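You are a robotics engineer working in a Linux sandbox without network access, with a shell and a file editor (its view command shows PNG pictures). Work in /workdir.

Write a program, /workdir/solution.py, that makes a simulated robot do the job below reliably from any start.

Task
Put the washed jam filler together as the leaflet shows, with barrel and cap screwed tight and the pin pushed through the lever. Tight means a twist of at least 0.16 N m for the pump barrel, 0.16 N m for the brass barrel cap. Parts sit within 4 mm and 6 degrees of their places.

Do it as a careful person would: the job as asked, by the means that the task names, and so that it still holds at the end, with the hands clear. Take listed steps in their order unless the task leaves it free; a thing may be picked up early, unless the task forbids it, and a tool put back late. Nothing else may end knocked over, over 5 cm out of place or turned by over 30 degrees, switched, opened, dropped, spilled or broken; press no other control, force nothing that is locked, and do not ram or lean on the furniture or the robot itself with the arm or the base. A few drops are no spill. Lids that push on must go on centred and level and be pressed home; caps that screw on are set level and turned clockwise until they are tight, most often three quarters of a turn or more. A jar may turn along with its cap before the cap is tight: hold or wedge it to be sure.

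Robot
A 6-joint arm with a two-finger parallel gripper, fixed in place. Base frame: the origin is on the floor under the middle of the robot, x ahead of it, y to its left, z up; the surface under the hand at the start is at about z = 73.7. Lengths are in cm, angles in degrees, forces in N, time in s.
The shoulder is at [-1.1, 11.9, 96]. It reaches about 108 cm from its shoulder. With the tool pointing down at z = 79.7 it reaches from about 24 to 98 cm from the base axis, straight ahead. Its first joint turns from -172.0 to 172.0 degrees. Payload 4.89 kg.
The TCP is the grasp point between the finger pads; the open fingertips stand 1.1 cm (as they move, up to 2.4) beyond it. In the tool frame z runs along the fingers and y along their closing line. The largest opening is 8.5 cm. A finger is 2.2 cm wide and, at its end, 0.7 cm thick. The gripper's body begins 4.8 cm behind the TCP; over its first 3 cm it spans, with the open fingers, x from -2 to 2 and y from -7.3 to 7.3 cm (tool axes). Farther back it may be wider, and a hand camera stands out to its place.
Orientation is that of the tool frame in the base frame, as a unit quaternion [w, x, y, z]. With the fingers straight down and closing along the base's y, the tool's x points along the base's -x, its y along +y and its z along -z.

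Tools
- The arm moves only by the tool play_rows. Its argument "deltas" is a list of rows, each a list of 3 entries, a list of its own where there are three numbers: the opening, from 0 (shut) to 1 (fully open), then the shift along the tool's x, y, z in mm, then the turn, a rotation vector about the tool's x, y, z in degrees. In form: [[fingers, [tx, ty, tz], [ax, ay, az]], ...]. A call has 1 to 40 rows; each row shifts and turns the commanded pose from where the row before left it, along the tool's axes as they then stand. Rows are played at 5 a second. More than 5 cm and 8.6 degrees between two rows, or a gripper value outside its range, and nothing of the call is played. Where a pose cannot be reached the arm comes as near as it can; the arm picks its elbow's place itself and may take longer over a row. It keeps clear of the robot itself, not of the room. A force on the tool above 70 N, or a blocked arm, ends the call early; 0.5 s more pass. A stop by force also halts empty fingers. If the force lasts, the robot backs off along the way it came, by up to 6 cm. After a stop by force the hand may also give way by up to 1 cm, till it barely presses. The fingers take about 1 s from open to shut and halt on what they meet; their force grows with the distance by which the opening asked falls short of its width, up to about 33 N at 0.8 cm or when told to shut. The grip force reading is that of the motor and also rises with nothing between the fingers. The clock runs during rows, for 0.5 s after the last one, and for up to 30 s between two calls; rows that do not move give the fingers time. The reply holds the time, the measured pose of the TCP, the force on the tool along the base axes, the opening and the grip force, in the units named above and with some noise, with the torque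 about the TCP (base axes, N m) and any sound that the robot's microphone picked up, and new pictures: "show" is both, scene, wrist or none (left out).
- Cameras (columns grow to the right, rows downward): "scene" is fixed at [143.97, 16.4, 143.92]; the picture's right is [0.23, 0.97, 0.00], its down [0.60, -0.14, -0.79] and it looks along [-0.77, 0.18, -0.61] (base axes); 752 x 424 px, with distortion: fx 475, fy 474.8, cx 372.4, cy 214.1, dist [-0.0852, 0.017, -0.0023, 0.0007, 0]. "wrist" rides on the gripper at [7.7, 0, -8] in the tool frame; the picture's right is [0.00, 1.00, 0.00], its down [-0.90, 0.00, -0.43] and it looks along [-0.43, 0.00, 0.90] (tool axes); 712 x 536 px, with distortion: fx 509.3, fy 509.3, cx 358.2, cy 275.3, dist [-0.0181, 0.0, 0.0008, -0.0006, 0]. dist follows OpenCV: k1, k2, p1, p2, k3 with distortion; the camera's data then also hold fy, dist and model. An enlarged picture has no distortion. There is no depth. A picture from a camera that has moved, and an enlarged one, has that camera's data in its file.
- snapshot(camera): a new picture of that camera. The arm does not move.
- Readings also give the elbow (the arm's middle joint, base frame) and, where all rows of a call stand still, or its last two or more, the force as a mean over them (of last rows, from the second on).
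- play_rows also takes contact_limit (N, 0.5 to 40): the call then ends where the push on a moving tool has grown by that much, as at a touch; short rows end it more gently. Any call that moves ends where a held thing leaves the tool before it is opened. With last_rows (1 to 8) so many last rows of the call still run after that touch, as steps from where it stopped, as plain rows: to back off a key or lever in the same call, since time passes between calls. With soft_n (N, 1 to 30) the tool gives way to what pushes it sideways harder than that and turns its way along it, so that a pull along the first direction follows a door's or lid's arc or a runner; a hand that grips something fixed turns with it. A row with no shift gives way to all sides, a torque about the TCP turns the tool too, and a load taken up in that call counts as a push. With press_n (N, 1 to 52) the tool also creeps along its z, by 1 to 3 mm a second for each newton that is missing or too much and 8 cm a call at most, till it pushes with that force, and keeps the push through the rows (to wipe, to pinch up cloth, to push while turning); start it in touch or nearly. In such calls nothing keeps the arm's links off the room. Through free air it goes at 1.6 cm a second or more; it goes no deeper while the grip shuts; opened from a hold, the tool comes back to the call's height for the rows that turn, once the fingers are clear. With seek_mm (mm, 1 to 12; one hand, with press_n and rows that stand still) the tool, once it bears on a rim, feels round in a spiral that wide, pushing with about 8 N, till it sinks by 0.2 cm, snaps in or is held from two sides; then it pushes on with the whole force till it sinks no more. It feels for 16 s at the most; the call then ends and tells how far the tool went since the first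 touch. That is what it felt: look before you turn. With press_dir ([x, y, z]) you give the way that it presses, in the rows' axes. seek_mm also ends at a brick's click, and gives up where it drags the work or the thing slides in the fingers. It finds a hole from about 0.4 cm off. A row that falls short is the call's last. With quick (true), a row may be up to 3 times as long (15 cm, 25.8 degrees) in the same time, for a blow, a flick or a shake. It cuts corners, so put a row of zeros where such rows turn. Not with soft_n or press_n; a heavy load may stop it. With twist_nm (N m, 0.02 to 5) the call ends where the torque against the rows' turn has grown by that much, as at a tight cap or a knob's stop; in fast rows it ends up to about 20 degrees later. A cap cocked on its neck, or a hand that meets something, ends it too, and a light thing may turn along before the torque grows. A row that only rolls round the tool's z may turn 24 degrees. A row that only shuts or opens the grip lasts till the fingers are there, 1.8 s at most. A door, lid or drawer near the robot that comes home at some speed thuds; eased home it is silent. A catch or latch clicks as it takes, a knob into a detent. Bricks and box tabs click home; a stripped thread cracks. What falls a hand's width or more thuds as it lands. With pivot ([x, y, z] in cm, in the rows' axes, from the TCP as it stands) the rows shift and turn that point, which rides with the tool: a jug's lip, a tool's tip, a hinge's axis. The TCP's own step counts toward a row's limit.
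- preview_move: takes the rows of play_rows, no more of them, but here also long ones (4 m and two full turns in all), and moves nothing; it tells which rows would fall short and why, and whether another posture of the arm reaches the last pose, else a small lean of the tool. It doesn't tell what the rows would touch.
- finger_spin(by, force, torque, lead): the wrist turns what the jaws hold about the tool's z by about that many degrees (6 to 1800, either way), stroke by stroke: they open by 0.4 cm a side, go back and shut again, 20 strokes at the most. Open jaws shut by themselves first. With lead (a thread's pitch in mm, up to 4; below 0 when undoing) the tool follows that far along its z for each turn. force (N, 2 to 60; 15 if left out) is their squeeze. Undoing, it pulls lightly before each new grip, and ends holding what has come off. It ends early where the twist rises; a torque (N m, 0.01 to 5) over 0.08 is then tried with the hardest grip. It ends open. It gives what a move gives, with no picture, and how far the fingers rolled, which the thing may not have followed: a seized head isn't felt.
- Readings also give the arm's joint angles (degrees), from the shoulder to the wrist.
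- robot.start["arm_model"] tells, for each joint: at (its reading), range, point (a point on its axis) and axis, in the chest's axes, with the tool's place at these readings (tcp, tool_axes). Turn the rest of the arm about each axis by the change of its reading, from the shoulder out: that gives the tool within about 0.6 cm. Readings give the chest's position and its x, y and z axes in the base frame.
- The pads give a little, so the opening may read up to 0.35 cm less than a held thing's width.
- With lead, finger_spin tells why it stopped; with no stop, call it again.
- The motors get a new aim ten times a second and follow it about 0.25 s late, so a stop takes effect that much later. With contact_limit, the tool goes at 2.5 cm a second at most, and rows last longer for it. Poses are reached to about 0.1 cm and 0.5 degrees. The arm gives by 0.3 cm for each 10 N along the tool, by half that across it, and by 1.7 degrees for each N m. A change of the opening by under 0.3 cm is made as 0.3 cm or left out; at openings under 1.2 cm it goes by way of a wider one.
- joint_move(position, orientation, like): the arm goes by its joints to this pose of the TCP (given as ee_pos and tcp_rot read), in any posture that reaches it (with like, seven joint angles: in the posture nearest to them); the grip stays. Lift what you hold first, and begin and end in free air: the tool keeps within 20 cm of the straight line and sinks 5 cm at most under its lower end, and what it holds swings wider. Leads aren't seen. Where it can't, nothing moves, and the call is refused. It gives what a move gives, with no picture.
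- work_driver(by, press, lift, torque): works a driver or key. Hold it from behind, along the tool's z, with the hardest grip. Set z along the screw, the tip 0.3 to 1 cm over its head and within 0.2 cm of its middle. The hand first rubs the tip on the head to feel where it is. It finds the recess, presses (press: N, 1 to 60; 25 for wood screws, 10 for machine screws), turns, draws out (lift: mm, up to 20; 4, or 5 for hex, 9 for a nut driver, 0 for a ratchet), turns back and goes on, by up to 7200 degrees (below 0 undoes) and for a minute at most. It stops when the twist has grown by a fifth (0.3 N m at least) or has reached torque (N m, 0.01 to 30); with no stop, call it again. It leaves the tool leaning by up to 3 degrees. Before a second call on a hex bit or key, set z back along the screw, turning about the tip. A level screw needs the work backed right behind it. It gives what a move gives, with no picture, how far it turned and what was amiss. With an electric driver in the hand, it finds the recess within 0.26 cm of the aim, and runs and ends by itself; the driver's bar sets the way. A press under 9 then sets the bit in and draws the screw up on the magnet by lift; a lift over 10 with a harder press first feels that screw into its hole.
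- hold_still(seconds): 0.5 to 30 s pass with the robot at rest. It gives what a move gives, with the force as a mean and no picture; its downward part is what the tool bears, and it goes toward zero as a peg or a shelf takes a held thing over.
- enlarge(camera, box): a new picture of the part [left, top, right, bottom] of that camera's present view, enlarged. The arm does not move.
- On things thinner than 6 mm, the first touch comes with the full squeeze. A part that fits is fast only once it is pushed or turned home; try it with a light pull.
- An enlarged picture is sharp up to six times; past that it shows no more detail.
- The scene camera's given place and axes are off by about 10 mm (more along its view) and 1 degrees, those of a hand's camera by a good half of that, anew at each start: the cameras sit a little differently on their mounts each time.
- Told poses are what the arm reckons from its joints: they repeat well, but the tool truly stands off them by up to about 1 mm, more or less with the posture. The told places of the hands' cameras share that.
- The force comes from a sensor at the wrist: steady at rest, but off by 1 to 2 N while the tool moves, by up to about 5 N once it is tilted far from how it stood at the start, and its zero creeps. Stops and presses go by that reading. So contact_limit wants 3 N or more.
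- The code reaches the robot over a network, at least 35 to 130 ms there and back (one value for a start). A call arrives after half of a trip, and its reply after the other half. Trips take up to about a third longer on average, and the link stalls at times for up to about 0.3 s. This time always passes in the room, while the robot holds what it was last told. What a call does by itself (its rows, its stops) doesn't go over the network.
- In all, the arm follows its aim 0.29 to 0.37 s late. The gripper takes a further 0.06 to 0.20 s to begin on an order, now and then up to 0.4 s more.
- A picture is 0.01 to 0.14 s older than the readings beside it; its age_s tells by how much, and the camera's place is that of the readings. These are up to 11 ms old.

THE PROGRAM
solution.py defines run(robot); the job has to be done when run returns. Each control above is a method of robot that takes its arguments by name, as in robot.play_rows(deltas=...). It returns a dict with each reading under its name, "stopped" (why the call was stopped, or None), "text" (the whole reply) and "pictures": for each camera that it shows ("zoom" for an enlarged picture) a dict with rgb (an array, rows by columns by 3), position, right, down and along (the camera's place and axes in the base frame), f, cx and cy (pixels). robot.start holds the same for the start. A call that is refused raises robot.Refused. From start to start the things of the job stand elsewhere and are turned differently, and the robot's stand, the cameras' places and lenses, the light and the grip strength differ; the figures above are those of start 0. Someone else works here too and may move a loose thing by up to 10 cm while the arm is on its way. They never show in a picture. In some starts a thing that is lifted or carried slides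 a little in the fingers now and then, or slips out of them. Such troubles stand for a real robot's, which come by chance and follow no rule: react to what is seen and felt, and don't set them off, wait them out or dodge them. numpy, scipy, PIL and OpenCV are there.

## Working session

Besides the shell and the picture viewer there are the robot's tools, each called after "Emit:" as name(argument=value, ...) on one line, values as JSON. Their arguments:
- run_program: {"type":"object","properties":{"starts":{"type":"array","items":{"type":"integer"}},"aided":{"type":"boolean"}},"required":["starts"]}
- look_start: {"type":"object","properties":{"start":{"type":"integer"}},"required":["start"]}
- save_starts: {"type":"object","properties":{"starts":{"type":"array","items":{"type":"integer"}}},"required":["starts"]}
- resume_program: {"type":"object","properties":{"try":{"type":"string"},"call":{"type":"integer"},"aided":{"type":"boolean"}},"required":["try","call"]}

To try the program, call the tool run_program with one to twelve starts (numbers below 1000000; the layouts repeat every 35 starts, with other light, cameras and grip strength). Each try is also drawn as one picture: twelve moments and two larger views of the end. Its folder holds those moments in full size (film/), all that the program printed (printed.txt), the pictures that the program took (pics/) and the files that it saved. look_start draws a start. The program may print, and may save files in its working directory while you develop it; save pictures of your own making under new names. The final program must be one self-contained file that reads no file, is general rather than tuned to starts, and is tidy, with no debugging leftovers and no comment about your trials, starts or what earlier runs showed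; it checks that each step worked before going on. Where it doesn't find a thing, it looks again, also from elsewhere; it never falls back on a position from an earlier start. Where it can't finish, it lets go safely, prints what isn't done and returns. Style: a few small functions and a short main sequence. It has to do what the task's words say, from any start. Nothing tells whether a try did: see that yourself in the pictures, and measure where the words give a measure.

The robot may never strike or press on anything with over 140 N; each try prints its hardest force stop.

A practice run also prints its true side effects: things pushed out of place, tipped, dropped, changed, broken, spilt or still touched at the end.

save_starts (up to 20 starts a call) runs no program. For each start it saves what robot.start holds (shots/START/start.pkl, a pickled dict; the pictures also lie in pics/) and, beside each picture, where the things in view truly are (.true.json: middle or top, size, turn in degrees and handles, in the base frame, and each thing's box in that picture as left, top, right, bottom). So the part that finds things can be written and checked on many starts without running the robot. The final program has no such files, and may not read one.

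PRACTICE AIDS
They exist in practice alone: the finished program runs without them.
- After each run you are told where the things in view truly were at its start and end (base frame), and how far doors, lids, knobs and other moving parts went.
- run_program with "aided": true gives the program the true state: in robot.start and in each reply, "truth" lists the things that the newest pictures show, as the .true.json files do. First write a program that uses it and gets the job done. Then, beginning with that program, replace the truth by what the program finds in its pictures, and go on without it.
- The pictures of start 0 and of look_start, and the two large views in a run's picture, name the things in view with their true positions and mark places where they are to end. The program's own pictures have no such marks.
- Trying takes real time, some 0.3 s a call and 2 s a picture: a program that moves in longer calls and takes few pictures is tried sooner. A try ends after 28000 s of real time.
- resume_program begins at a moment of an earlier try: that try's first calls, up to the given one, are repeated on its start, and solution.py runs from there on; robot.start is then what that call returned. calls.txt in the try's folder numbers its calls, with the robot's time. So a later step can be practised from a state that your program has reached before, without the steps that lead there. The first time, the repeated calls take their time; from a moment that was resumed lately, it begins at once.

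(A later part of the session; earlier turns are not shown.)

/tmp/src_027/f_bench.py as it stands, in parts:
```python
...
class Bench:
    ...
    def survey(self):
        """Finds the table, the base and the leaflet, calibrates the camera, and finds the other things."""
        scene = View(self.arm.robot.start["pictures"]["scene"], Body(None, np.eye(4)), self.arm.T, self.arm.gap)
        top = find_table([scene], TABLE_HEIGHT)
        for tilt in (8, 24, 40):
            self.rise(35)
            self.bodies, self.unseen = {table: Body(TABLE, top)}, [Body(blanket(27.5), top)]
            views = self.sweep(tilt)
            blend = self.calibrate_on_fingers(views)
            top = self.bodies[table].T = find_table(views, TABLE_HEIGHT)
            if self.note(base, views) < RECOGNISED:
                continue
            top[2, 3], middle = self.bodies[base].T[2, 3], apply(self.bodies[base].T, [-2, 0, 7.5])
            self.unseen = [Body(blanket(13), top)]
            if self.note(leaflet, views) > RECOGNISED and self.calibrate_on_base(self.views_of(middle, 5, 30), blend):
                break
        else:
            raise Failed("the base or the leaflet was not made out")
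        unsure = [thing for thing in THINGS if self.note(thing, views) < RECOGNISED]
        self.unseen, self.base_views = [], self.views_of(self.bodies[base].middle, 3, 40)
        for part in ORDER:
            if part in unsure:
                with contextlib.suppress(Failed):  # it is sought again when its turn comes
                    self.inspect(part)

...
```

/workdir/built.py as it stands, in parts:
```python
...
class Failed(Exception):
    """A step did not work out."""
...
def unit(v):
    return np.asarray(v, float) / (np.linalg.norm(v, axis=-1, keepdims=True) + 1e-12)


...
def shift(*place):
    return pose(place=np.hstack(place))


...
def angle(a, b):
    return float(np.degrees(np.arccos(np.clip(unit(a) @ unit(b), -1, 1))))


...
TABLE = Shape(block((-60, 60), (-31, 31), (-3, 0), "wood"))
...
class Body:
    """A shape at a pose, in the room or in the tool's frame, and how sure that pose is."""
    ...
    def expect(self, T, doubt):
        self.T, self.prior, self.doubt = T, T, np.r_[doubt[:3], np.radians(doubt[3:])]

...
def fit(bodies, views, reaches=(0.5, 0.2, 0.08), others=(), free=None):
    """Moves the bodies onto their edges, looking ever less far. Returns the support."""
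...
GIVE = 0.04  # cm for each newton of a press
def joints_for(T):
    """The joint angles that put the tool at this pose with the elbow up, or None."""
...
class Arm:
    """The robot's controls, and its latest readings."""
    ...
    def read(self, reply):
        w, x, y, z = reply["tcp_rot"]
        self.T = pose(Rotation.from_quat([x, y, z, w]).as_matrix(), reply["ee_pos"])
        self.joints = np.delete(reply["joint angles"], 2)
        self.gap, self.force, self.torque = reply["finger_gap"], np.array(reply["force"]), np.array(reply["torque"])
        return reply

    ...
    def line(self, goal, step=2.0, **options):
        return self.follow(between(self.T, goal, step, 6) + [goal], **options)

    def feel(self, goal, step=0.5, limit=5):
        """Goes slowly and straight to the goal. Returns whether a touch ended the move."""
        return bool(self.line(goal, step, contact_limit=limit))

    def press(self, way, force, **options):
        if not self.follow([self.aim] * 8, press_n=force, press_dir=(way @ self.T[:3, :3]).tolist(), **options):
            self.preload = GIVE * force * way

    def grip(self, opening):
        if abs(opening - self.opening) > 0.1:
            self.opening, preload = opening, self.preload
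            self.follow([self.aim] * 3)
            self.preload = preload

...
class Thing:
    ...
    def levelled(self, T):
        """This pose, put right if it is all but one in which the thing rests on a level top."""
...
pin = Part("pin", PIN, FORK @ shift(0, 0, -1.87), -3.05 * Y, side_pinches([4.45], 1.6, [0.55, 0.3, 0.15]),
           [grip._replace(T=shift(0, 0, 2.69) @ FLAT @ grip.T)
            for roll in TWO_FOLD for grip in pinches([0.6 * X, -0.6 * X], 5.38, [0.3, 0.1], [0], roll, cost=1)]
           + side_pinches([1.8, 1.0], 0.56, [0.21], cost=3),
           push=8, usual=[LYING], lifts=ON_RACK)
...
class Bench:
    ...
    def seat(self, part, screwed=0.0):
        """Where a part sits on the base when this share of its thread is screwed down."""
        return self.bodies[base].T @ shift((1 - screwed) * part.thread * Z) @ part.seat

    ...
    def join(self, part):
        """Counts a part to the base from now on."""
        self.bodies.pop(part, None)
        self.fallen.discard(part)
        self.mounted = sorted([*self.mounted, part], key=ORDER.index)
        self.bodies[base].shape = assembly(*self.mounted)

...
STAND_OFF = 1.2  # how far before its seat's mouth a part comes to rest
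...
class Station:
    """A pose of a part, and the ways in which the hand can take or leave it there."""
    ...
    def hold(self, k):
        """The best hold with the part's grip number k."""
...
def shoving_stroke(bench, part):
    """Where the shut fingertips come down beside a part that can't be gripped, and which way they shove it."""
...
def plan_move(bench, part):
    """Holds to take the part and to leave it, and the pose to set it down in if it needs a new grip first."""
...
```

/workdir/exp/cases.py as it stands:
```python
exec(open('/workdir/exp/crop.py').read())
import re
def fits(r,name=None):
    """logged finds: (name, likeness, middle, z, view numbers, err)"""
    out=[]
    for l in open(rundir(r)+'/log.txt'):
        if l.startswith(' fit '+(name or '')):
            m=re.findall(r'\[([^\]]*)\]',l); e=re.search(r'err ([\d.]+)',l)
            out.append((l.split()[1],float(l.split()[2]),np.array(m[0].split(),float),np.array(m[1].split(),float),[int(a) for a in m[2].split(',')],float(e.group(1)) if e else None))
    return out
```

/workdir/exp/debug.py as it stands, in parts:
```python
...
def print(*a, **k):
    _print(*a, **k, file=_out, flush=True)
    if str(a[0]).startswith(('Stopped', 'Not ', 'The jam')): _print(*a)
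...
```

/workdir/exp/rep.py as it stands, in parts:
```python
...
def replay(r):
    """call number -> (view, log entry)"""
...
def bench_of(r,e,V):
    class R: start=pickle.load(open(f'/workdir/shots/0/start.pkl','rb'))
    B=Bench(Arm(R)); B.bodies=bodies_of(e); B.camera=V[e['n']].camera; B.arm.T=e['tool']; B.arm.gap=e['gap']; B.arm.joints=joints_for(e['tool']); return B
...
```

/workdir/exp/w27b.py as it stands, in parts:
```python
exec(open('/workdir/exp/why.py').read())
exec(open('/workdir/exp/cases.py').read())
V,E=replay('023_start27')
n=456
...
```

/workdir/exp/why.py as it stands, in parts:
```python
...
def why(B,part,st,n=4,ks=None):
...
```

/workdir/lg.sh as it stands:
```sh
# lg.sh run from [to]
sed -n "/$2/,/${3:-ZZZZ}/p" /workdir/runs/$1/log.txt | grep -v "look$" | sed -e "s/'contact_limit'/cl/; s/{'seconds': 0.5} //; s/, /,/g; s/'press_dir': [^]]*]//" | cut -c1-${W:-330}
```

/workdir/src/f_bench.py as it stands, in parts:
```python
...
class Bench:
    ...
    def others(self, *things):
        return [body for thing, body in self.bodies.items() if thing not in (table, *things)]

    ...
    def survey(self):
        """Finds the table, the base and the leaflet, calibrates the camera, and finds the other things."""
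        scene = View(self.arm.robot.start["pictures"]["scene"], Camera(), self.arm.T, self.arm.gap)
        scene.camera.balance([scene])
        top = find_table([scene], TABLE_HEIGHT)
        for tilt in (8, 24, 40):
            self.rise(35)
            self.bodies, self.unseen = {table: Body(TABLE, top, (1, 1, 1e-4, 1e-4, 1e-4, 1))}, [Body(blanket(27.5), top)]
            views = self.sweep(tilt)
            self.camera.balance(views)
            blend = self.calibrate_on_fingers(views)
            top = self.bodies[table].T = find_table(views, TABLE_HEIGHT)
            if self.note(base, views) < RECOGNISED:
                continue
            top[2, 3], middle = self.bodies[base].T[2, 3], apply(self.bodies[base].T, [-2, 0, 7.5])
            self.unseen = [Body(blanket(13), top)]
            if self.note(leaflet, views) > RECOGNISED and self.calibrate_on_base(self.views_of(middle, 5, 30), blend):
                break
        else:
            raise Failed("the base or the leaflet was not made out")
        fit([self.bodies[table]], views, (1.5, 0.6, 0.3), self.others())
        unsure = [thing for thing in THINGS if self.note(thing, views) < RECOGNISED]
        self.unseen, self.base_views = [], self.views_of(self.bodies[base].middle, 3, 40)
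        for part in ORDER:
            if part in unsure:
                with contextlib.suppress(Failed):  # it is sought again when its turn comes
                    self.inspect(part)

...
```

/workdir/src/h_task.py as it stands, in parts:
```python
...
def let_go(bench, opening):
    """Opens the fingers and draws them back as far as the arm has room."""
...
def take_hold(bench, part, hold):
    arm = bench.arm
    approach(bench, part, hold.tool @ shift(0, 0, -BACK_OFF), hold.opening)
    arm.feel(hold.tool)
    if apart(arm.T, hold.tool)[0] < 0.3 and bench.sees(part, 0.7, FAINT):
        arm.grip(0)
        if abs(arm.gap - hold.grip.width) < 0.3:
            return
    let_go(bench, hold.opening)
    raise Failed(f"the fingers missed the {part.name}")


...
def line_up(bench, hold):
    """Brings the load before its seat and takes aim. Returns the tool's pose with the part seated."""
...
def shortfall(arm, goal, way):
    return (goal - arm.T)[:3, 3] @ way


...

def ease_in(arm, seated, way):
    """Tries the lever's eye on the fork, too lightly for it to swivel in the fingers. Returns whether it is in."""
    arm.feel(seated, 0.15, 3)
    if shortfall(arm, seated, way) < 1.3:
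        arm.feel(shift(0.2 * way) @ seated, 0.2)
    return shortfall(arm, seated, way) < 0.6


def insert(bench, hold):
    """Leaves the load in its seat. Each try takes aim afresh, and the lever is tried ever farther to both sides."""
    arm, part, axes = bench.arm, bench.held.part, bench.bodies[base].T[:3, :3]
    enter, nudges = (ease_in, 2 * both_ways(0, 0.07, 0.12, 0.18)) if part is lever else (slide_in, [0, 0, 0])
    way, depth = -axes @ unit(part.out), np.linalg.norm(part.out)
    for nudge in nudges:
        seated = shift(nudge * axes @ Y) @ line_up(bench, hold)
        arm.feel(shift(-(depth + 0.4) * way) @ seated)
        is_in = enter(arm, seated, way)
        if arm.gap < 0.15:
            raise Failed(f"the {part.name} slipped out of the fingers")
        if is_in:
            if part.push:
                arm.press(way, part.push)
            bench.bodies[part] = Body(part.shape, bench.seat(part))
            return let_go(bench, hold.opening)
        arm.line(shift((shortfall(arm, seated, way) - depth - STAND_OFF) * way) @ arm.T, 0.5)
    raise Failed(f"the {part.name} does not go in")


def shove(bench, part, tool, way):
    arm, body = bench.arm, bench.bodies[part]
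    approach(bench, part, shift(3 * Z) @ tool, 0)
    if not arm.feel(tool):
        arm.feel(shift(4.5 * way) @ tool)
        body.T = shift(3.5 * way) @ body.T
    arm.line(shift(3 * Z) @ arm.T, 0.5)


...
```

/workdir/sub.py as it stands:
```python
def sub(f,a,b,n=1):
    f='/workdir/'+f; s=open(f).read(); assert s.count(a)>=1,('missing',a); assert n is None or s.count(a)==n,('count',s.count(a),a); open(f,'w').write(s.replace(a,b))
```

```bash
cd /workdir && W=150 ./lg.sh 033_start97 "== lever" "== pin" | grep -E "cl: 3|held|base|plan|fit|review" | sed 's/stopped in.*//; s/loose.*//' | head -70; W=150 ./lg.sh 033_start132 "== lever" "== pin" | grep -E "cl: 3|held|base|plan|fit|review" | sed 's/stopped in.*//; s/loose.*//'; grep camera runs/033_start97/log.txt runs/025_start97/log.txt; cat exp/fork.py
```

```text
 fit lever 0.80 [56.03 63.01 75.97] z[-0.01 -1.    0.01] [525,527]   [0.45] 3s
 plan 1.7s cost 1.9 open 3.0 tilt 20 q[ 35.  55.  64. 114.  70. -53.] cost 1.3 open 3.0 tilt 14 q[ 69.  50.  49. 104. 103.  70.] [-1.99  0.    8.3 ] 
 fit lever 0.90 [55.92 63.09 75.75] z[-0.01 -1.   -0.01] [530] True 
 fit lever 0.87 [55.98 63.05 75.79] z[-0.   -1.    0.01] [532] True 
   held 0.89 [-0.   -0.09  0.05] [ 0.4 -0.3  0.6] 
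   held 0.88 [-0.01  0.03  0.01] [ 0.1 -0.1 -0.1] 
   base 0.82 moved [-0.05 -0.05  0.01]
  #539 t1226 play19 {cl: 3} p[27.86,80.82,96.03] F[1.0,-1.5,1.0] M[0.18,-0.14,0.1] g1.0/26.0 
   held 0.88 [-0.04  0.   -0.01] [0.2 0.1 0. ] 
   base 0.82 moved [-0.02 -0.06  0.02]
  #544 t1233 play19 {cl: 3} p[27.92,80.78,95.99] F[0.2,-0.5,-0.2] M[0.03,-0.06,0.02] g1.0/25.8 
   held 0.89 [0.02 0.   0.08] [ 0.2 -0.4 -0.2] 
   base 0.80 moved [-0.03 -0.04  0.01]
  #549 t1240 play19 {cl: 3} p[27.79,80.9,96.06] F[-0.3,-0.5,0.8] M[0.07,0.03,0.07] g1.0/25.5 
   held 0.93 [-0.    0.    0.03] [ 0.2 -0.1 -0.1] 
   base 0.78 moved [-0.04 -0.07  0.02]
  #554 t1247 play19 {cl: 3} p[27.72,80.92,96.05] F[-0.3,0.2,0.3] M[-0.04,0.02,0.03] g1.0/25.4 
   held 0.98 [0.02 0.   0.  ] [ 0.5  0.1 -0.1] 
   base 0.82 moved [-0.03 -0.07  0.03]
  #559 t1254 play18 {cl: 3} p[27.82,80.7,96.06] F[0.6,-0.8,-1.0] M[0.09,0.13,0.06] g1.0/25.8 
   held 0.95 [-0.01 -0.01  0.  ] [ 0.1  0.  -0. ] 
   base 0.83 moved [-0.04 -0.07  0.02]
  #564 t1261 play19 {cl: 3} p[27.77,81.0,95.97] F[0.1,-1.0,-0.2] M[0.09,0.05,0.07] g1.0/25.9 
   held 0.98 [-0.    0.02  0.01] [ 0.1  0.  -0.1] 
   base 0.82 moved [-0.02 -0.05  0.02]
  #569 t1268 play19 {cl: 3} p[27.81,80.52,96.05] F[-0.1,-1.1,-1.0] M[0.12,0.02,0.06] g1.0/25.7 
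   held 0.99 [0.01 0.01 0.01] [0.1 0.  0. ] 
   base 0.81 moved [-0.03 -0.06  0.02]
  #574 t1275 play19 {cl: 3} p[27.79,80.74,95.95] F[0.1,-0.3,-0.5] M[-0.01,-0.11,0.03] g1.0/26.5 
   held 0.97 [-0.01  0.01  0.02] [ 0.1  0.  -0.1] 
   base 0.81 moved [-0.02 -0.04  0.02]
  #579 t1283 play19 {cl: 3} p[27.7,80.68,95.85] F[-0.2,-0.3,0.1] M[0.04,0.04,0.04] g1.0/25.7 
   held 0.99 [ 0.01 -0.02  0.02] [0.  0.  0.1] 
   base 0.79 moved [-0.03 -0.05  0.01]
  #584 t1290 play19 {cl: 3} p[27.76,80.89,95.83] F[-0.3,-0.4,0.2] M[0.04,0.04,0.04] g1.0/25.3 
   held 0.94 [-0.01 -0.02 -0.01] [-0.   0.3  0.1] 
   base 0.82 moved [-0.03 -0.05  0.03]
  #589 t1297 play19 {cl: 3} p[27.79,80.84,95.81] F[0.6,-1.2,-0.6] M[0.11,0.03,0.03] g1.0/25.5 
   held 0.93 [0.02 0.01 0.02] [ 0.  0. -0.] 
   base 0.82 moved [-0.02 -0.06  0.02]
  #594 t1305 play19 {cl: 3} p[27.74,80.71,95.81] F[-0.6,-0.8,0.1] M[0.12,-0.02,0.09] g1.0/25.6 
   held 0.92 [ 0.01  0.02 -0.01] [-0.1  0.2  0. ] 
   base 0.82 moved [-0.03 -0.04  0.02]
  #599 t1312 play19 {cl: 3} p[27.88,80.9,95.71] F[0.4,-0.7,0.6] M[0.08,-0.09,0.06] g1.0/26.1 
   held 0.93 [ 0.01 -0.03  0.01] [-0.   0.1  0.1] 
   base 0.81 moved [-0.04 -0.06  0.02]
  #604 t1322 play19 {cl: 3} p[27.83,80.65,94.37] F[-0.2,-1.0,-1.3] M[0.1,-0.01,0.05] g1.0/25.7 
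 review [610,612,614] base 0.79/0.04 lever 0.84/0.73 lever 0.65/0.75 lever 0.50/0.41 lever 0.46/0.22 lever 0.46/0.21
 fit lever 0.83 [55.91 63.04 74.66] z[-0.01 -1.    0.01] [390,392]   [] 3s
 plan 2.9s cost 2.5 open 3.0 tilt 27 q[ 34.  49.  87. 152.  68. -52.] cost 1.9 open 3.0 tilt 28 q[ 74.  50.  55. 113. 117.  73.] [-2.03  0.    9.7 ] 
 fit lever 0.89 [55.92 63.17 74.48] z[-0.01 -1.   -0.  ] [395] True 
 fit lever 0.89 [55.94 63.07 74.65] z[-0.01 -1.    0.  ] [397] True 
   held 1.00 [ 0.02 -0.02 -0.03] [ 0.2 -0.3  0.3] 
   held 0.94 [ 0.06  0.02 -0.03] [-0.1  0.4  0.1] 
   base 0.89 moved [-0.09 -0.03 -0.02]
  #404 t986 play19 {cl: 3} p[26.44,80.75,92.73] F[0.1,-2.9,-0.6] M[0.39,0.06,0.22] g0.99/36.4 
 review [410,412,414] base 0.83/0.07 lever 0.84/0.65 lever 0.65/0.76 lever 0.60/0.40 lever 0.52/0.45 lever 0.45/0.18
runs/033_start97/log.txt: camera [ 0.59  0.02 -0.1 ] [ 0.31 -0.09  0.53] hand [-0.07 -0.02  0.  ] base [28.67 80.79 75.01] z[-0. -0.  1.] x[-1.    0.02 -0.  ] [0.82, 0.7, 0.77, 0.87, 0.79]
runs/025_start97/log.txt: camera [ 0.59  0.02 -0.1 ] [ 0.31 -0.08  0.54] hand [-0.07 -0.02 -0.  ] base [28.67 80.79 75.01] z[-0. -0.  1.] x[-1.    0.02 -0.  ] [0.81, 0.7, 0.78, 0.86, 0.79]
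# python3 exp/fork.py RUN n n n : crops round the fork
exec(open('/workdir/exp/cases.py').read())
V,E=replay(sys.argv[1]); ims=[]; ns=[int(a) for a in sys.argv[2:]]
for n in ns:
    b=Body(BASE,E[n]['bodies']['base'])
    ims.append(crop(V[n],b,400,raw=True,rad=5,mid=np.array([-5.5,0,16.5])))
grid(ims,4,'/workdir/v/a.png',1,[str(n) for n in ns])
```

```bash
cd /workdir && python3 - <<'E'
from sub import sub
sub('src/f_bench.py','''{table: Body(TABLE, top, (1, 1, 1e-4, 1e-4, 1e-4, 1))}, [Body''','''{table: Body(TABLE, top)}, [Body''')
sub('src/f_bench.py','''        fit([self.bodies[table]], views, (1.5, 0.6, 0.3), self.others())
''','''        self.bodies[table].expect(top, (1, 1, 1e-4, 1e-4, 1e-4, 1))
        fit([self.bodies[table]], views, (1.5, 0.6, 0.3), self.others())
''')
E
grep -E "^  #(53[5-9]|54[01]) " runs/033_start97/log.txt | cut -c1-420
cat > exp/x_lever.py <<'E'


def _run(robot):
    robot.start = robot.play_rows(deltas=[[0, [0, 0, 0], [0, 0, 0]]], show='both')
    arm = Arm(robot); arm.opening = 0
    home = shift(0, 80.62 - arm.T[1, 3], 0) @ arm.T
    for dy in (0.2, -0.2, 0.12, -0.12, 0.3, -0.3, 0.2, -0.2):
        print('PROBE', dy)
        arm.line(shift(0, dy, 0) @ home, 0.5)
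        arm.feel(shift(0, dy, -1.6) @ home, 0.15, 3)
        if home[2, 3] - arm.T[2, 3] < 1.4:
            T = arm.T
            for side in (0.4, -0.4):
                if arm.feel(shift(0, side, -0.1) @ T, 0.06, 5):
                    break
            arm.feel(shift(0, 0, home[2, 3] - 1.8 - arm.T[2, 3]) @ arm.T, 0.15, 3)
        arm.line(shift(0, 0, home[2, 3] - arm.T[2, 3]) @ arm.T, 0.5)
E
./build.sh exp/debug.py exp/x_lever.py
```

```text
  #535 look
  #536 t1222 play29  p[27.86, 80.93, 97.52] F[0.0, -0.5, -0.1] M[0.03, 0.07, 0.05] g1.0/25.6 
  #537 look
  #538 t1224 play3 {'contact_limit': 5} p[27.79, 80.82, 96.75] F[0.2, -0.4, -0.9] M[0.03, 0.08, 0.04] g1.0/25.5 
  #539 t1226 play19 {'contact_limit': 3} p[27.86, 80.82, 96.03] F[1.0, -1.5, 1.0] M[0.18, -0.14, 0.1] g1.0/26.0 stopped in row 8: the force on the tool changed by as much as was asked; the commanded pose now lies on the row's line, as far along as the tool got
  #540 t1228 play5  p[27.82, 80.82, 97.51] F[-0.2, -1.2, -1.7] M[0.14, -0.01, 0.07] g1.0/25.9 
  #541 t1229 play2  p[27.77, 80.87, 97.52] F[0.1, -0.7, -1.5] M[0.07, 0.03, 0.05] g1.0/26.3 
1998 solution.py
```

Emit:
resume_program(try="033_start97", call=538)

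```text
start 97: the program ran to its end; ended at 1324 s after 49 calls; force stops 0; side effects: jf lever is still touched; picture: runs/034_start97/film.png
truly, at the start (base frame, cm): jam filler base middle [30.6, 81.1, 84.0], turned 179.0 degrees; black drip pan middle [-4.5, 66.1, 75.8], turned 135.0 degrees; filling nozzle middle [49.7, 79.4, 76.6], turned -115.0 degrees; red valve middle [16.0, 64.2, 76.5], turned -114.0 degrees; pump spring middle [27.9, 58.4, 76.7], turned 109.0 degrees; white piston middle [7.2, 76.7, 77.7], turned 33.0 degrees; pump lever middle [56.0, 63.1, 75.9], turned -91.0 degrees; pivot pin middle [70.4, 80.7, 75.7], turned -153.0 degrees; jam hopper middle [46.3, 64.7, 81.4], turned 173.0 degrees; orange hopper lid middle [67.7, 67.7, 76.5], turned -83.0 degrees; pump barrel middle [6.0, 67.7, 77.3], turned -48.0 degrees; brass barrel cap middle [-9.4, 76.7, 75.7], turned 82.0 degrees
truly, at the end (base frame, cm): jam filler base middle [30.6, 81.1, 84.0], turned 179.0 degrees; black drip pan middle [28.8, 90.8, 77.0], turned -1.0 degrees; filling nozzle middle [28.8, 89.2, 79.3], turned 177.0 degrees; white piston middle [28.6, 80.7, 88.5], turned 20.0 degrees; pump lever middle [28.9, 80.5, 94.7], turned 179.0 degrees; pivot pin middle [70.4, 80.7, 75.7], turned -153.0 degrees; jam hopper middle [46.3, 64.7, 81.4], turned 173.0 degrees; orange hopper lid middle [67.7, 67.7, 76.5], turned -83.0 degrees; pump barrel middle [28.6, 80.8, 84.4], turned 169.0 degrees; brass barrel cap middle [28.6, 80.8, 87.7], turned 62.0 degrees; green hopper stand middle [46.3, 64.7, 75.6], turned 173.0 degrees; green drying rack middle [55.8, 85.8, 76.2], turned -170.0 degrees; jam filler leaflet middle [0.6, 49.4, 88.2], turned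 178.0 degrees
```

```bash
cd /workdir && cat $(ls -d runs/* | tail -1)/log.txt | sed "s/'contact_limit'/cl/; s/: the force on.*//" | cut -c1-170
```

```text
  #1 t1225 play1  p[27.79, 80.8, 96.75] F[0.24, -0.35, -1.08] M[0.0, 0.1, 0.04] g1.0/25.4 
PROBE 0.2
  #2 t1226 play2  p[27.79, 80.8, 96.75] F[0.2, -0.4, -1.1] M[0.02, 0.09, 0.04] g1.0/26.1 
  #3 t1228 play12 {cl: 3} p[27.8, 80.8, 95.93] F[0.4, -0.5, -1.4] M[0.06, 0.09, 0.05] g1.0/26.1 stopped in row 8
  #4 t1231 play8 {cl: 5} p[27.85, 81.23, 96.0] F[1.0, -1.4, 0.4] M[0.05, -0.07, 0.02] g1.0/26.5 
  #5 t1235 play16 {cl: 5} p[27.71, 80.47, 95.72] F[0.7, 3.8, -0.6] M[0.17, 0.07, 0.41] g1.0/26.0 
  #6 t1236 play7 {cl: 3} p[27.67, 80.48, 95.53] F[-0.5, 1.3, -1.1] M[0.17, 0.05, 0.23] g1.0/25.9 stopped in row 4
  #7 t1237 play4  p[27.71, 80.43, 96.84] F[0.2, -0.7, -1.5] M[0.06, 0.06, 0.05] g1.0/25.5 
PROBE -0.2
  #8 t1238 play2  p[27.78, 80.37, 96.68] F[0.3, 0.1, -1.5] M[-0.04, 0.07, 0.02] g1.0/25.7 
  #9 t1241 play12 {cl: 3} p[27.83, 80.39, 95.93] F[0.0, -0.8, 0.3] M[0.12, -0.04, 0.06] g1.0/25.9 stopped in row 8
  #10 t1243 play8 {cl: 5} p[27.83, 80.78, 95.83] F[0.8, -1.7, -1.6] M[0.01, 0.08, -0.05] g1.0/25.7 
  #11 t1245 play15 {cl: 5} p[27.8, 80.47, 95.79] F[0.6, 0.5, -1.1] M[0.0, 0.11, 0.1] g1.0/26.1 stopped in row 9
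  #12 t1247 play7 {cl: 3} p[27.83, 80.55, 95.16] F[0.5, 0.8, -1.3] M[0.02, 0.14, 0.11] g1.0/26.3 stopped in row 7
  #13 t1249 play5  p[27.88, 80.55, 96.84] F[0.1, -1.4, -1.5] M[0.17, 0.06, 0.08] g1.0/25.6 
PROBE 0.12
  #14 t1250 play2  p[27.71, 80.72, 96.78] F[0.3, -0.9, -1.9] M[0.1, 0.07, 0.05] g1.0/26.3 
  #15 t1252 play12 {cl: 3} p[27.83, 80.8, 95.89] F[0.5, -0.5, 0.1] M[0.08, -0.07, 0.09] g1.0/26.2 stopped in row 9
  #16 t1255 play8 {cl: 5} p[27.78, 81.17, 95.9] F[0.6, -1.1, 0.0] M[0.13, 0.04, 0.07] g1.0/26.3 
  #17 t1258 play14 {cl: 5} p[27.81, 80.55, 95.76] F[-0.1, -0.5, -1.1] M[0.07, -0.02, 0.07] g1.0/25.7 stopped in row 14
  #18 t1261 play7 {cl: 3} p[27.81, 80.59, 94.92] F[0.5, -0.1, -1.5] M[0.05, 0.06, 0.09] g1.0/25.4 
  #19 t1262 play5  p[27.79, 80.54, 96.71] F[-0.4, -0.2, -1.3] M[0.01, -0.02, 0.02] g1.0/25.5 
PROBE -0.12
  #20 t1263 play2  p[27.79, 80.54, 96.72] F[-0.1, -0.5, -1.5] M[0.07, 0.0, 0.04] g1.0/25.7 
  #21 t1266 play12 {cl: 3} p[27.87, 80.56, 95.83] F[0.7, -0.9, -0.4] M[0.1, 0.09, 0.07] g1.0/26.2 stopped in row 9
  #22 t1268 play8 {cl: 5} p[27.85, 80.88, 95.8] F[0.4, -3.4, -0.7] M[0.02, 0.05, -0.15] g1.0/26.2 
  #23 t1271 play14 {cl: 5} p[27.84, 80.52, 95.69] F[0.0, 0.2, -1.5] M[0.17, 0.04, 0.16] g1.0/25.7 stopped in row 11
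  #24 t1273 play6 {cl: 3} p[27.79, 80.59, 95.17] F[-0.1, 0.4, -1.0] M[0.06, 0.04, 0.1] g1.0/26.0 stopped in row 6
  #25 t1274 play5  p[27.77, 80.52, 96.68] F[0.5, -0.4, -1.6] M[0.04, 0.11, 0.02] g1.0/25.7 
PROBE 0.3
  #26 t1276 play2  p[27.83, 80.91, 96.76] F[-0.4, -0.6, -1.3] M[0.06, -0.02, 0.06] g1.0/26.2 
  #27 t1278 play12 {cl: 3} p[27.81, 80.98, 95.87] F[0.2, -0.7, -1.7] M[0.09, 0.06, 0.04] g1.0/25.8 stopped in row 9
  #28 t1280 play8 {cl: 5} p[27.76, 81.33, 95.82] F[0.2, -0.9, 0.3] M[0.04, -0.05, 0.03] g1.0/25.9 
  #29 t1284 play14 {cl: 5} p[27.74, 80.63, 95.77] F[0.3, -0.7, -1.3] M[0.08, 0.08, 0.07] g1.0/25.8 
  #30 t1286 play7 {cl: 3} p[27.75, 80.62, 94.99] F[-0.1, -0.2, -1.1] M[0.04, 0.04, 0.09] g1.0/25.9 
  #31 t1288 play5  p[27.8, 80.62, 96.75] F[0.1, -1.2, -1.8] M[0.14, 0.01, 0.06] g1.0/25.5 
PROBE -0.3
  #32 t1289 play2  p[27.78, 80.25, 96.77] F[0.3, -1.1, -1.9] M[0.11, 0.06, 0.08] g1.0/26.4 
  #33 t1291 play12 {cl: 3} p[27.83, 80.34, 95.84] F[0.3, -0.6, -1.8] M[0.08, 0.03, 0.07] g1.0/25.7 stopped in row 9
  #34 t1293 play8 {cl: 5} p[27.8, 80.77, 95.81] F[0.1, -1.4, -1.0] M[0.09, 0.11, 0.0] g1.0/25.8 
  #35 t1296 play15 {cl: 5} p[27.8, 80.53, 95.72] F[0.6, 0.9, -1.5] M[0.14, 0.11, 0.2] g1.0/25.5 stopped in row 9
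  #36 t1298 play7 {cl: 3} p[27.87, 80.57, 95.2] F[-0.2, -0.1, -1.6] M[0.05, 0.0, 0.08] g1.0/25.9 stopped in row 7
  #37 t1299 play5  p[27.87, 80.56, 96.8] F[-0.2, -0.5, -1.7] M[0.05, -0.04, 0.04] g1.0/26.3 
PROBE 0.2
  #38 t1300 play2  p[27.72, 80.84, 96.69] F[0.5, -1.0, -1.3] M[0.12, 0.11, 0.07] g1.0/25.7 
  #39 t1303 play12 {cl: 3} p[27.78, 80.81, 95.8] F[0.7, -1.2, 0.8] M[0.18, 0.06, 0.09] g1.0/26.1 stopped in row 9
  #40 t1305 play8 {cl: 5} p[27.8, 81.23, 95.8] F[0.6, -1.7, 0.3] M[0.16, -0.04, 0.05] g1.0/25.3 
  #41 t1309 play15 {cl: 5} p[27.85, 80.56, 95.58] F[0.2, 2.9, -1.6] M[0.11, 0.06, 0.28] g1.0/26.1 
  #42 t1310 play6 {cl: 3} p[27.8, 80.51, 95.39] F[0.2, 1.5, -1.6] M[-0.02, 0.08, 0.12] g1.0/25.7 stopped in row 4
  #43 t1312 play4  p[27.9, 80.43, 96.83] F[0.0, -1.6, -1.5] M[0.19, 0.03, 0.08] g1.0/25.7 
PROBE -0.2
  #44 t1313 play2  p[27.74, 80.44, 96.77] F[-0.2, -1.8, -0.8] M[0.23, 0.04, 0.07] g1.0/25.5 
  #45 t1315 play12 {cl: 3} p[27.8, 80.46, 95.67] F[0.3, -0.6, -0.6] M[0.09, 0.02, 0.07] g1.0/25.8 stopped in row 11
  #46 t1318 play8 {cl: 5} p[27.79, 80.81, 95.64] F[-0.3, -1.5, -1.0] M[0.08, 0.02, 0.02] g1.0/25.2 
  #47 t1320 play14 {cl: 5} p[27.78, 80.54, 95.51] F[0.5, 0.9, -1.4] M[0.13, 0.05, 0.18] g1.0/25.8 stopped in row 10
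  #48 t1322 play5 {cl: 3} p[27.83, 80.57, 95.08] F[0.2, 0.3, -1.3] M[0.12, 0.05, 0.13] g1.0/25.8 
  #49 t1324 play5  p[27.79, 80.5, 96.67] F[0.4, -0.9, -1.9] M[0.07, 0.07, 0.04] g1.0/26.0 
```

```bash
cd /workdir && python3 - <<'E'
from sub import sub
s=open('src/h_task.py').read()
a=s.index('def ease_in('); b=s.index('def shove(')
new='''def ease_in(arm, seated, way):
    """Slides the lever's eye over the fork until it drops in, too lightly to swivel it. Returns whether it is in."""
    across, idle = unit(seated[:3, 1] * [1, 1, 0]), arm.force
    for side in (0, 0.3, -0.3, 0.45, -0.45):
        if side:
            arm.feel(shift(side * across + (0.1 - shortfall(arm, seated, way)) * way) @ seated, 0.06)
            arm.line(shift(GIVE * (arm.force - idle) @ across * across) @ arm.T)
        arm.feel(shift(shortfall(arm, seated, way) * way) @ arm.T, 0.15, 3)
        if shortfall(arm, seated, way) < 0.6:
            arm.feel(shift((shortfall(arm, seated, way) + 0.2) * way) @ arm.T, 0.2)
            return True
    return False


def insert(bench, hold):
    """Leaves the load in its seat. Each try takes aim afresh."""
    arm, part = bench.arm, bench.held.part
    way, depth = -bench.bodies[base].T[:3, :3] @ unit(part.out), np.linalg.norm(part.out)
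    for _ in range(3):
        seated = line_up(bench, hold)
        arm.feel(shift(-(depth + 0.4) * way) @ seated)
        is_in = (ease_in if part is lever else slide_in)(arm, seated, way)
        if arm.gap < 0.15:
            raise Failed(f"the {part.name} slipped out of the fingers")
        if is_in:
            if part.push:
                arm.press(way, part.push)
            bench.bodies[part] = Body(part.shape, bench.seat(part))
            return let_go(bench, hold.opening)
        arm.line(shift((shortfall(arm, seated, way) - depth - STAND_OFF) * way) @ arm.T, 0.5)
    raise Failed(f"the {part.name} does not go in")


'''
open('src/h_task.py','w').write(s[:a]+new+s[b:])
sub('src/h_task.py','if abs(arm.gap - hold.grip.width) < 0.3:','if abs(arm.gap - hold.grip.width) < (0.13 if part is lever else 0.3):')
E
cat exp/p1.py; cat > exp/w27.py <<'E'
exec(open('/workdir/exp/why.py').read())
exec(open('/workdir/exp/cases.py').read())
def d(m): return m and (round(m.cost,1),round(m.taking.cost,1),m.taking.grip.width,[k for k,g in enumerate(pin.grips) if g is m.taking.grip],round(m.taking.grip.cost,2),round(angle(m.taking.tool[:3,2],-Z)),round(90-angle(m.taking.tool[:3,1],Z)),joints_for(m.taking.tool))
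for r,ns in (('033_start132',(420,430)),('023_start27',(460,))):
  V,E=replay(r)
  for n in ns:
    B=bench_of(r,E[n],V)
    for p in E[n]['mounted']: B.join(globals()[p])
    B.bodies[pin].T=pin.levelled(B.bodies[pin].T); t=time.time(); print(n,B.bodies[pin].middle,d(plan_move(B,pin)),round(time.time()-t))
    why(B,pin,Station(B,pin,B.bodies[pin].T,rolls=[0,5]),6)
    for t in (hopper,lid,rack):
        b=B.bodies.pop(t); print(' without',t.name,d(plan_move(B,pin)),(shoving_stroke(B,pin) or [0,0])[1]); B.bodies[t]=b
E
python3 exp/w27.py;  python3 exp/rep.py 033_start132 .6 416 418 424
```

```text
exec(open('exp/dev.py').read())
def truth_bench(s):
    class R: start=pickle.load(open(f'shots/{s}/start.pkl','rb'))
    B=Bench(Arm(R)); B.views_of=lambda *a: []; z=D[s][TN['base']]['foot_top_z'][0]
    B.bodies[table]=Body(TABLE,find_table([View(R.start['pictures']['scene'],Body(None,np.eye(4)),B.arm.T,8.5)],z))
    for n,tn in TN.items():
        t=D[s].get(tn); th=globals()[n]
        if not t: continue
        A=turn(Z,t['yaw'])
        if n in('pin','nozzle'): A=turn(Z,t['yaw']-90)@LYING
        if n in('barrel','lever'): A=A@LYING@turn(Z,90*(n=='lever' and t['tilt']>60))
        if n=='hopper' and t['tilt']>30: A=turn(Z,t['yaw']-90)@turn(Y,63)
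        T=shift(t['centre'][:2],z+(0 if t['foot_top_z'][0]<z+.3 else t['foot_top_z'][0]-z))@resting(th.shape,A)
        B.bodies[th]=Body(th.shape,T)
    return B
if __name__=='__main__':
  for s in map(int,sys.argv[1:]):
    B=truth_bench(s); print('\n',s,end=': ')
    for part in [pan, nozzle, valve, spring, barrel, piston, cap, lever, pin, hopper, lid]:
        t=time.time()
        m=plan_move(B,part); note=''
        if lies_flat(part,B.bodies[part].T): note='flat%s '%bool(rolling_stroke(B,B.bodies[part].T))
        if not m and leaflet in B.bodies:
            T=leaflet_aside(B,part)
            if T is not None:
                c=Station(B,leaflet,B.bodies[leaflet].T,.5*Z).move_to(Station(B,leaflet,T,.5*Z))[0]
                note+=f'LEAF{(inv(B.bodies[leaflet].T)@T)[:2,3].round()} c{c:.1f}'; B.bodies[leaflet].T=T; m=plan_move(B,part)
        if not m: print(part.name,f'{time.time()-t:.0f}s FAILED',note,end=' | ')
        elif part is not barrel and (m.cost>4 or note) or time.time()-t>6: print(part.name,f'{time.time()-t:.0f}s', *[f'c{h.cost:.1f} t{angle(h.tool[:3,2],-Z):.0f}' for h in m[1:3]], 'STOP' if m.stopover is not None else '',note,end=' | ',flush=True)
        B.join(part)
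420 [70.47 80.69 74.41] None 3
pin 428
     (-0.02, 'at', 'table') 46 75 4.7 [ 34.  88.  14. 127.  50.  98.]
     (-0.04, 'at', 'table') 46 93 4.7 [ 34.  87.  17. 128.  50.  97.]
     (-0.12, 'at', 'table') 50 13 2.9 [ 36.  87.  22. 145.  52.  99.]
     (-0.12, 'at', 'table') 48 13 3.4 [ 36.  89.  15. 135.  52.  99.]
     (-0.12, 'at', 'table') 50 31 3.3 [ 36.  86.  23. 145.  52.  99.]
     (-0.12, 'at', 'table') 48 31 3.7 [ 36.  88.  16. 135.  52.  99.]
 without hopper None 0
 without lid None 0
 without drying rack None 0
430 [70.47 80.71 74.36] None 3
pin 420
     (-0.08, 'at', 'table') 46 93 4.9 [ 34.  88.  13. 125.  50.  95.]
     (-0.12, 'at', 'table') 53 13 3.1 [ 36.  86.  26. 151.  52.  97.]
     (-0.12, 'at', 'table') 50 13 3.0 [ 36.  87.  21. 143.  52.  98.]
     (-0.12, 'at', 'table') 48 13 3.4 [ 36.  90.  12. 133.  51.  98.]
     (-0.12, 'at', 'table') 53 31 3.4 [ 36.  85.  27. 152.  52.  97.]
     (-0.12, 'at', 'table') 50 31 3.3 [ 36.  87.  22. 143.  52.  98.]
 without hopper None 0
 without lid None 0
 without drying rack None 0
460 [70.49 80.67 73.96] (np.float64(16.3), np.float64(6.2), 0.56, [93], 3.4, 46, 20, array([ 33.74,  87.3 ,  16.24, 128.19,  50.2 ,  97.09])) 11
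pin 424
     (-0.02, 'at', 'table') 48 75 4.5 [ 34.  85.  23. 138.  51.  97.]
     (-0.02, 'at', 'table') 46 75 4.7 [ 34.  89.  14. 127.  50.  98.]
     (-0.02, 'at', 'table') 48 93 4.6 [ 34.  84.  25. 139.  51.  97.]
     (-0.02, 'at', 'table') 46 93 4.7 [ 34.  87.  16. 128.  50.  97.]
     (-0.06, 'at', 'table') 48 49 3.9 [ 36.  88.  16. 136.  52.  99.]
     (-0.12, 'at', 'table') 47 86 3.8 [ 38.  79.  41. 163.  69. -82.]
 without hopper (np.float64(16.3), np.float64(6.2), 0.56, [93], 3.4, 46, 20, array([ 33.74,  87.3 ,  16.24, 128.19,  50.2 ,  97.09])) 0
 without lid (np.float64(16.3), np.float64(6.2), 0.56, [93], 3.4, 46, 20, array([ 33.74,  87.3 ,  16.24, 128.19,  50.2 ,  97.09])) 0
 without drying rack (np.float64(16.3), np.float64(6.2), 0.56, [93], 3.4, 46, 20, array([ 33.74,  87.3 ,  16.24, 128.19,  50.2 ,  97.09])) 0
```

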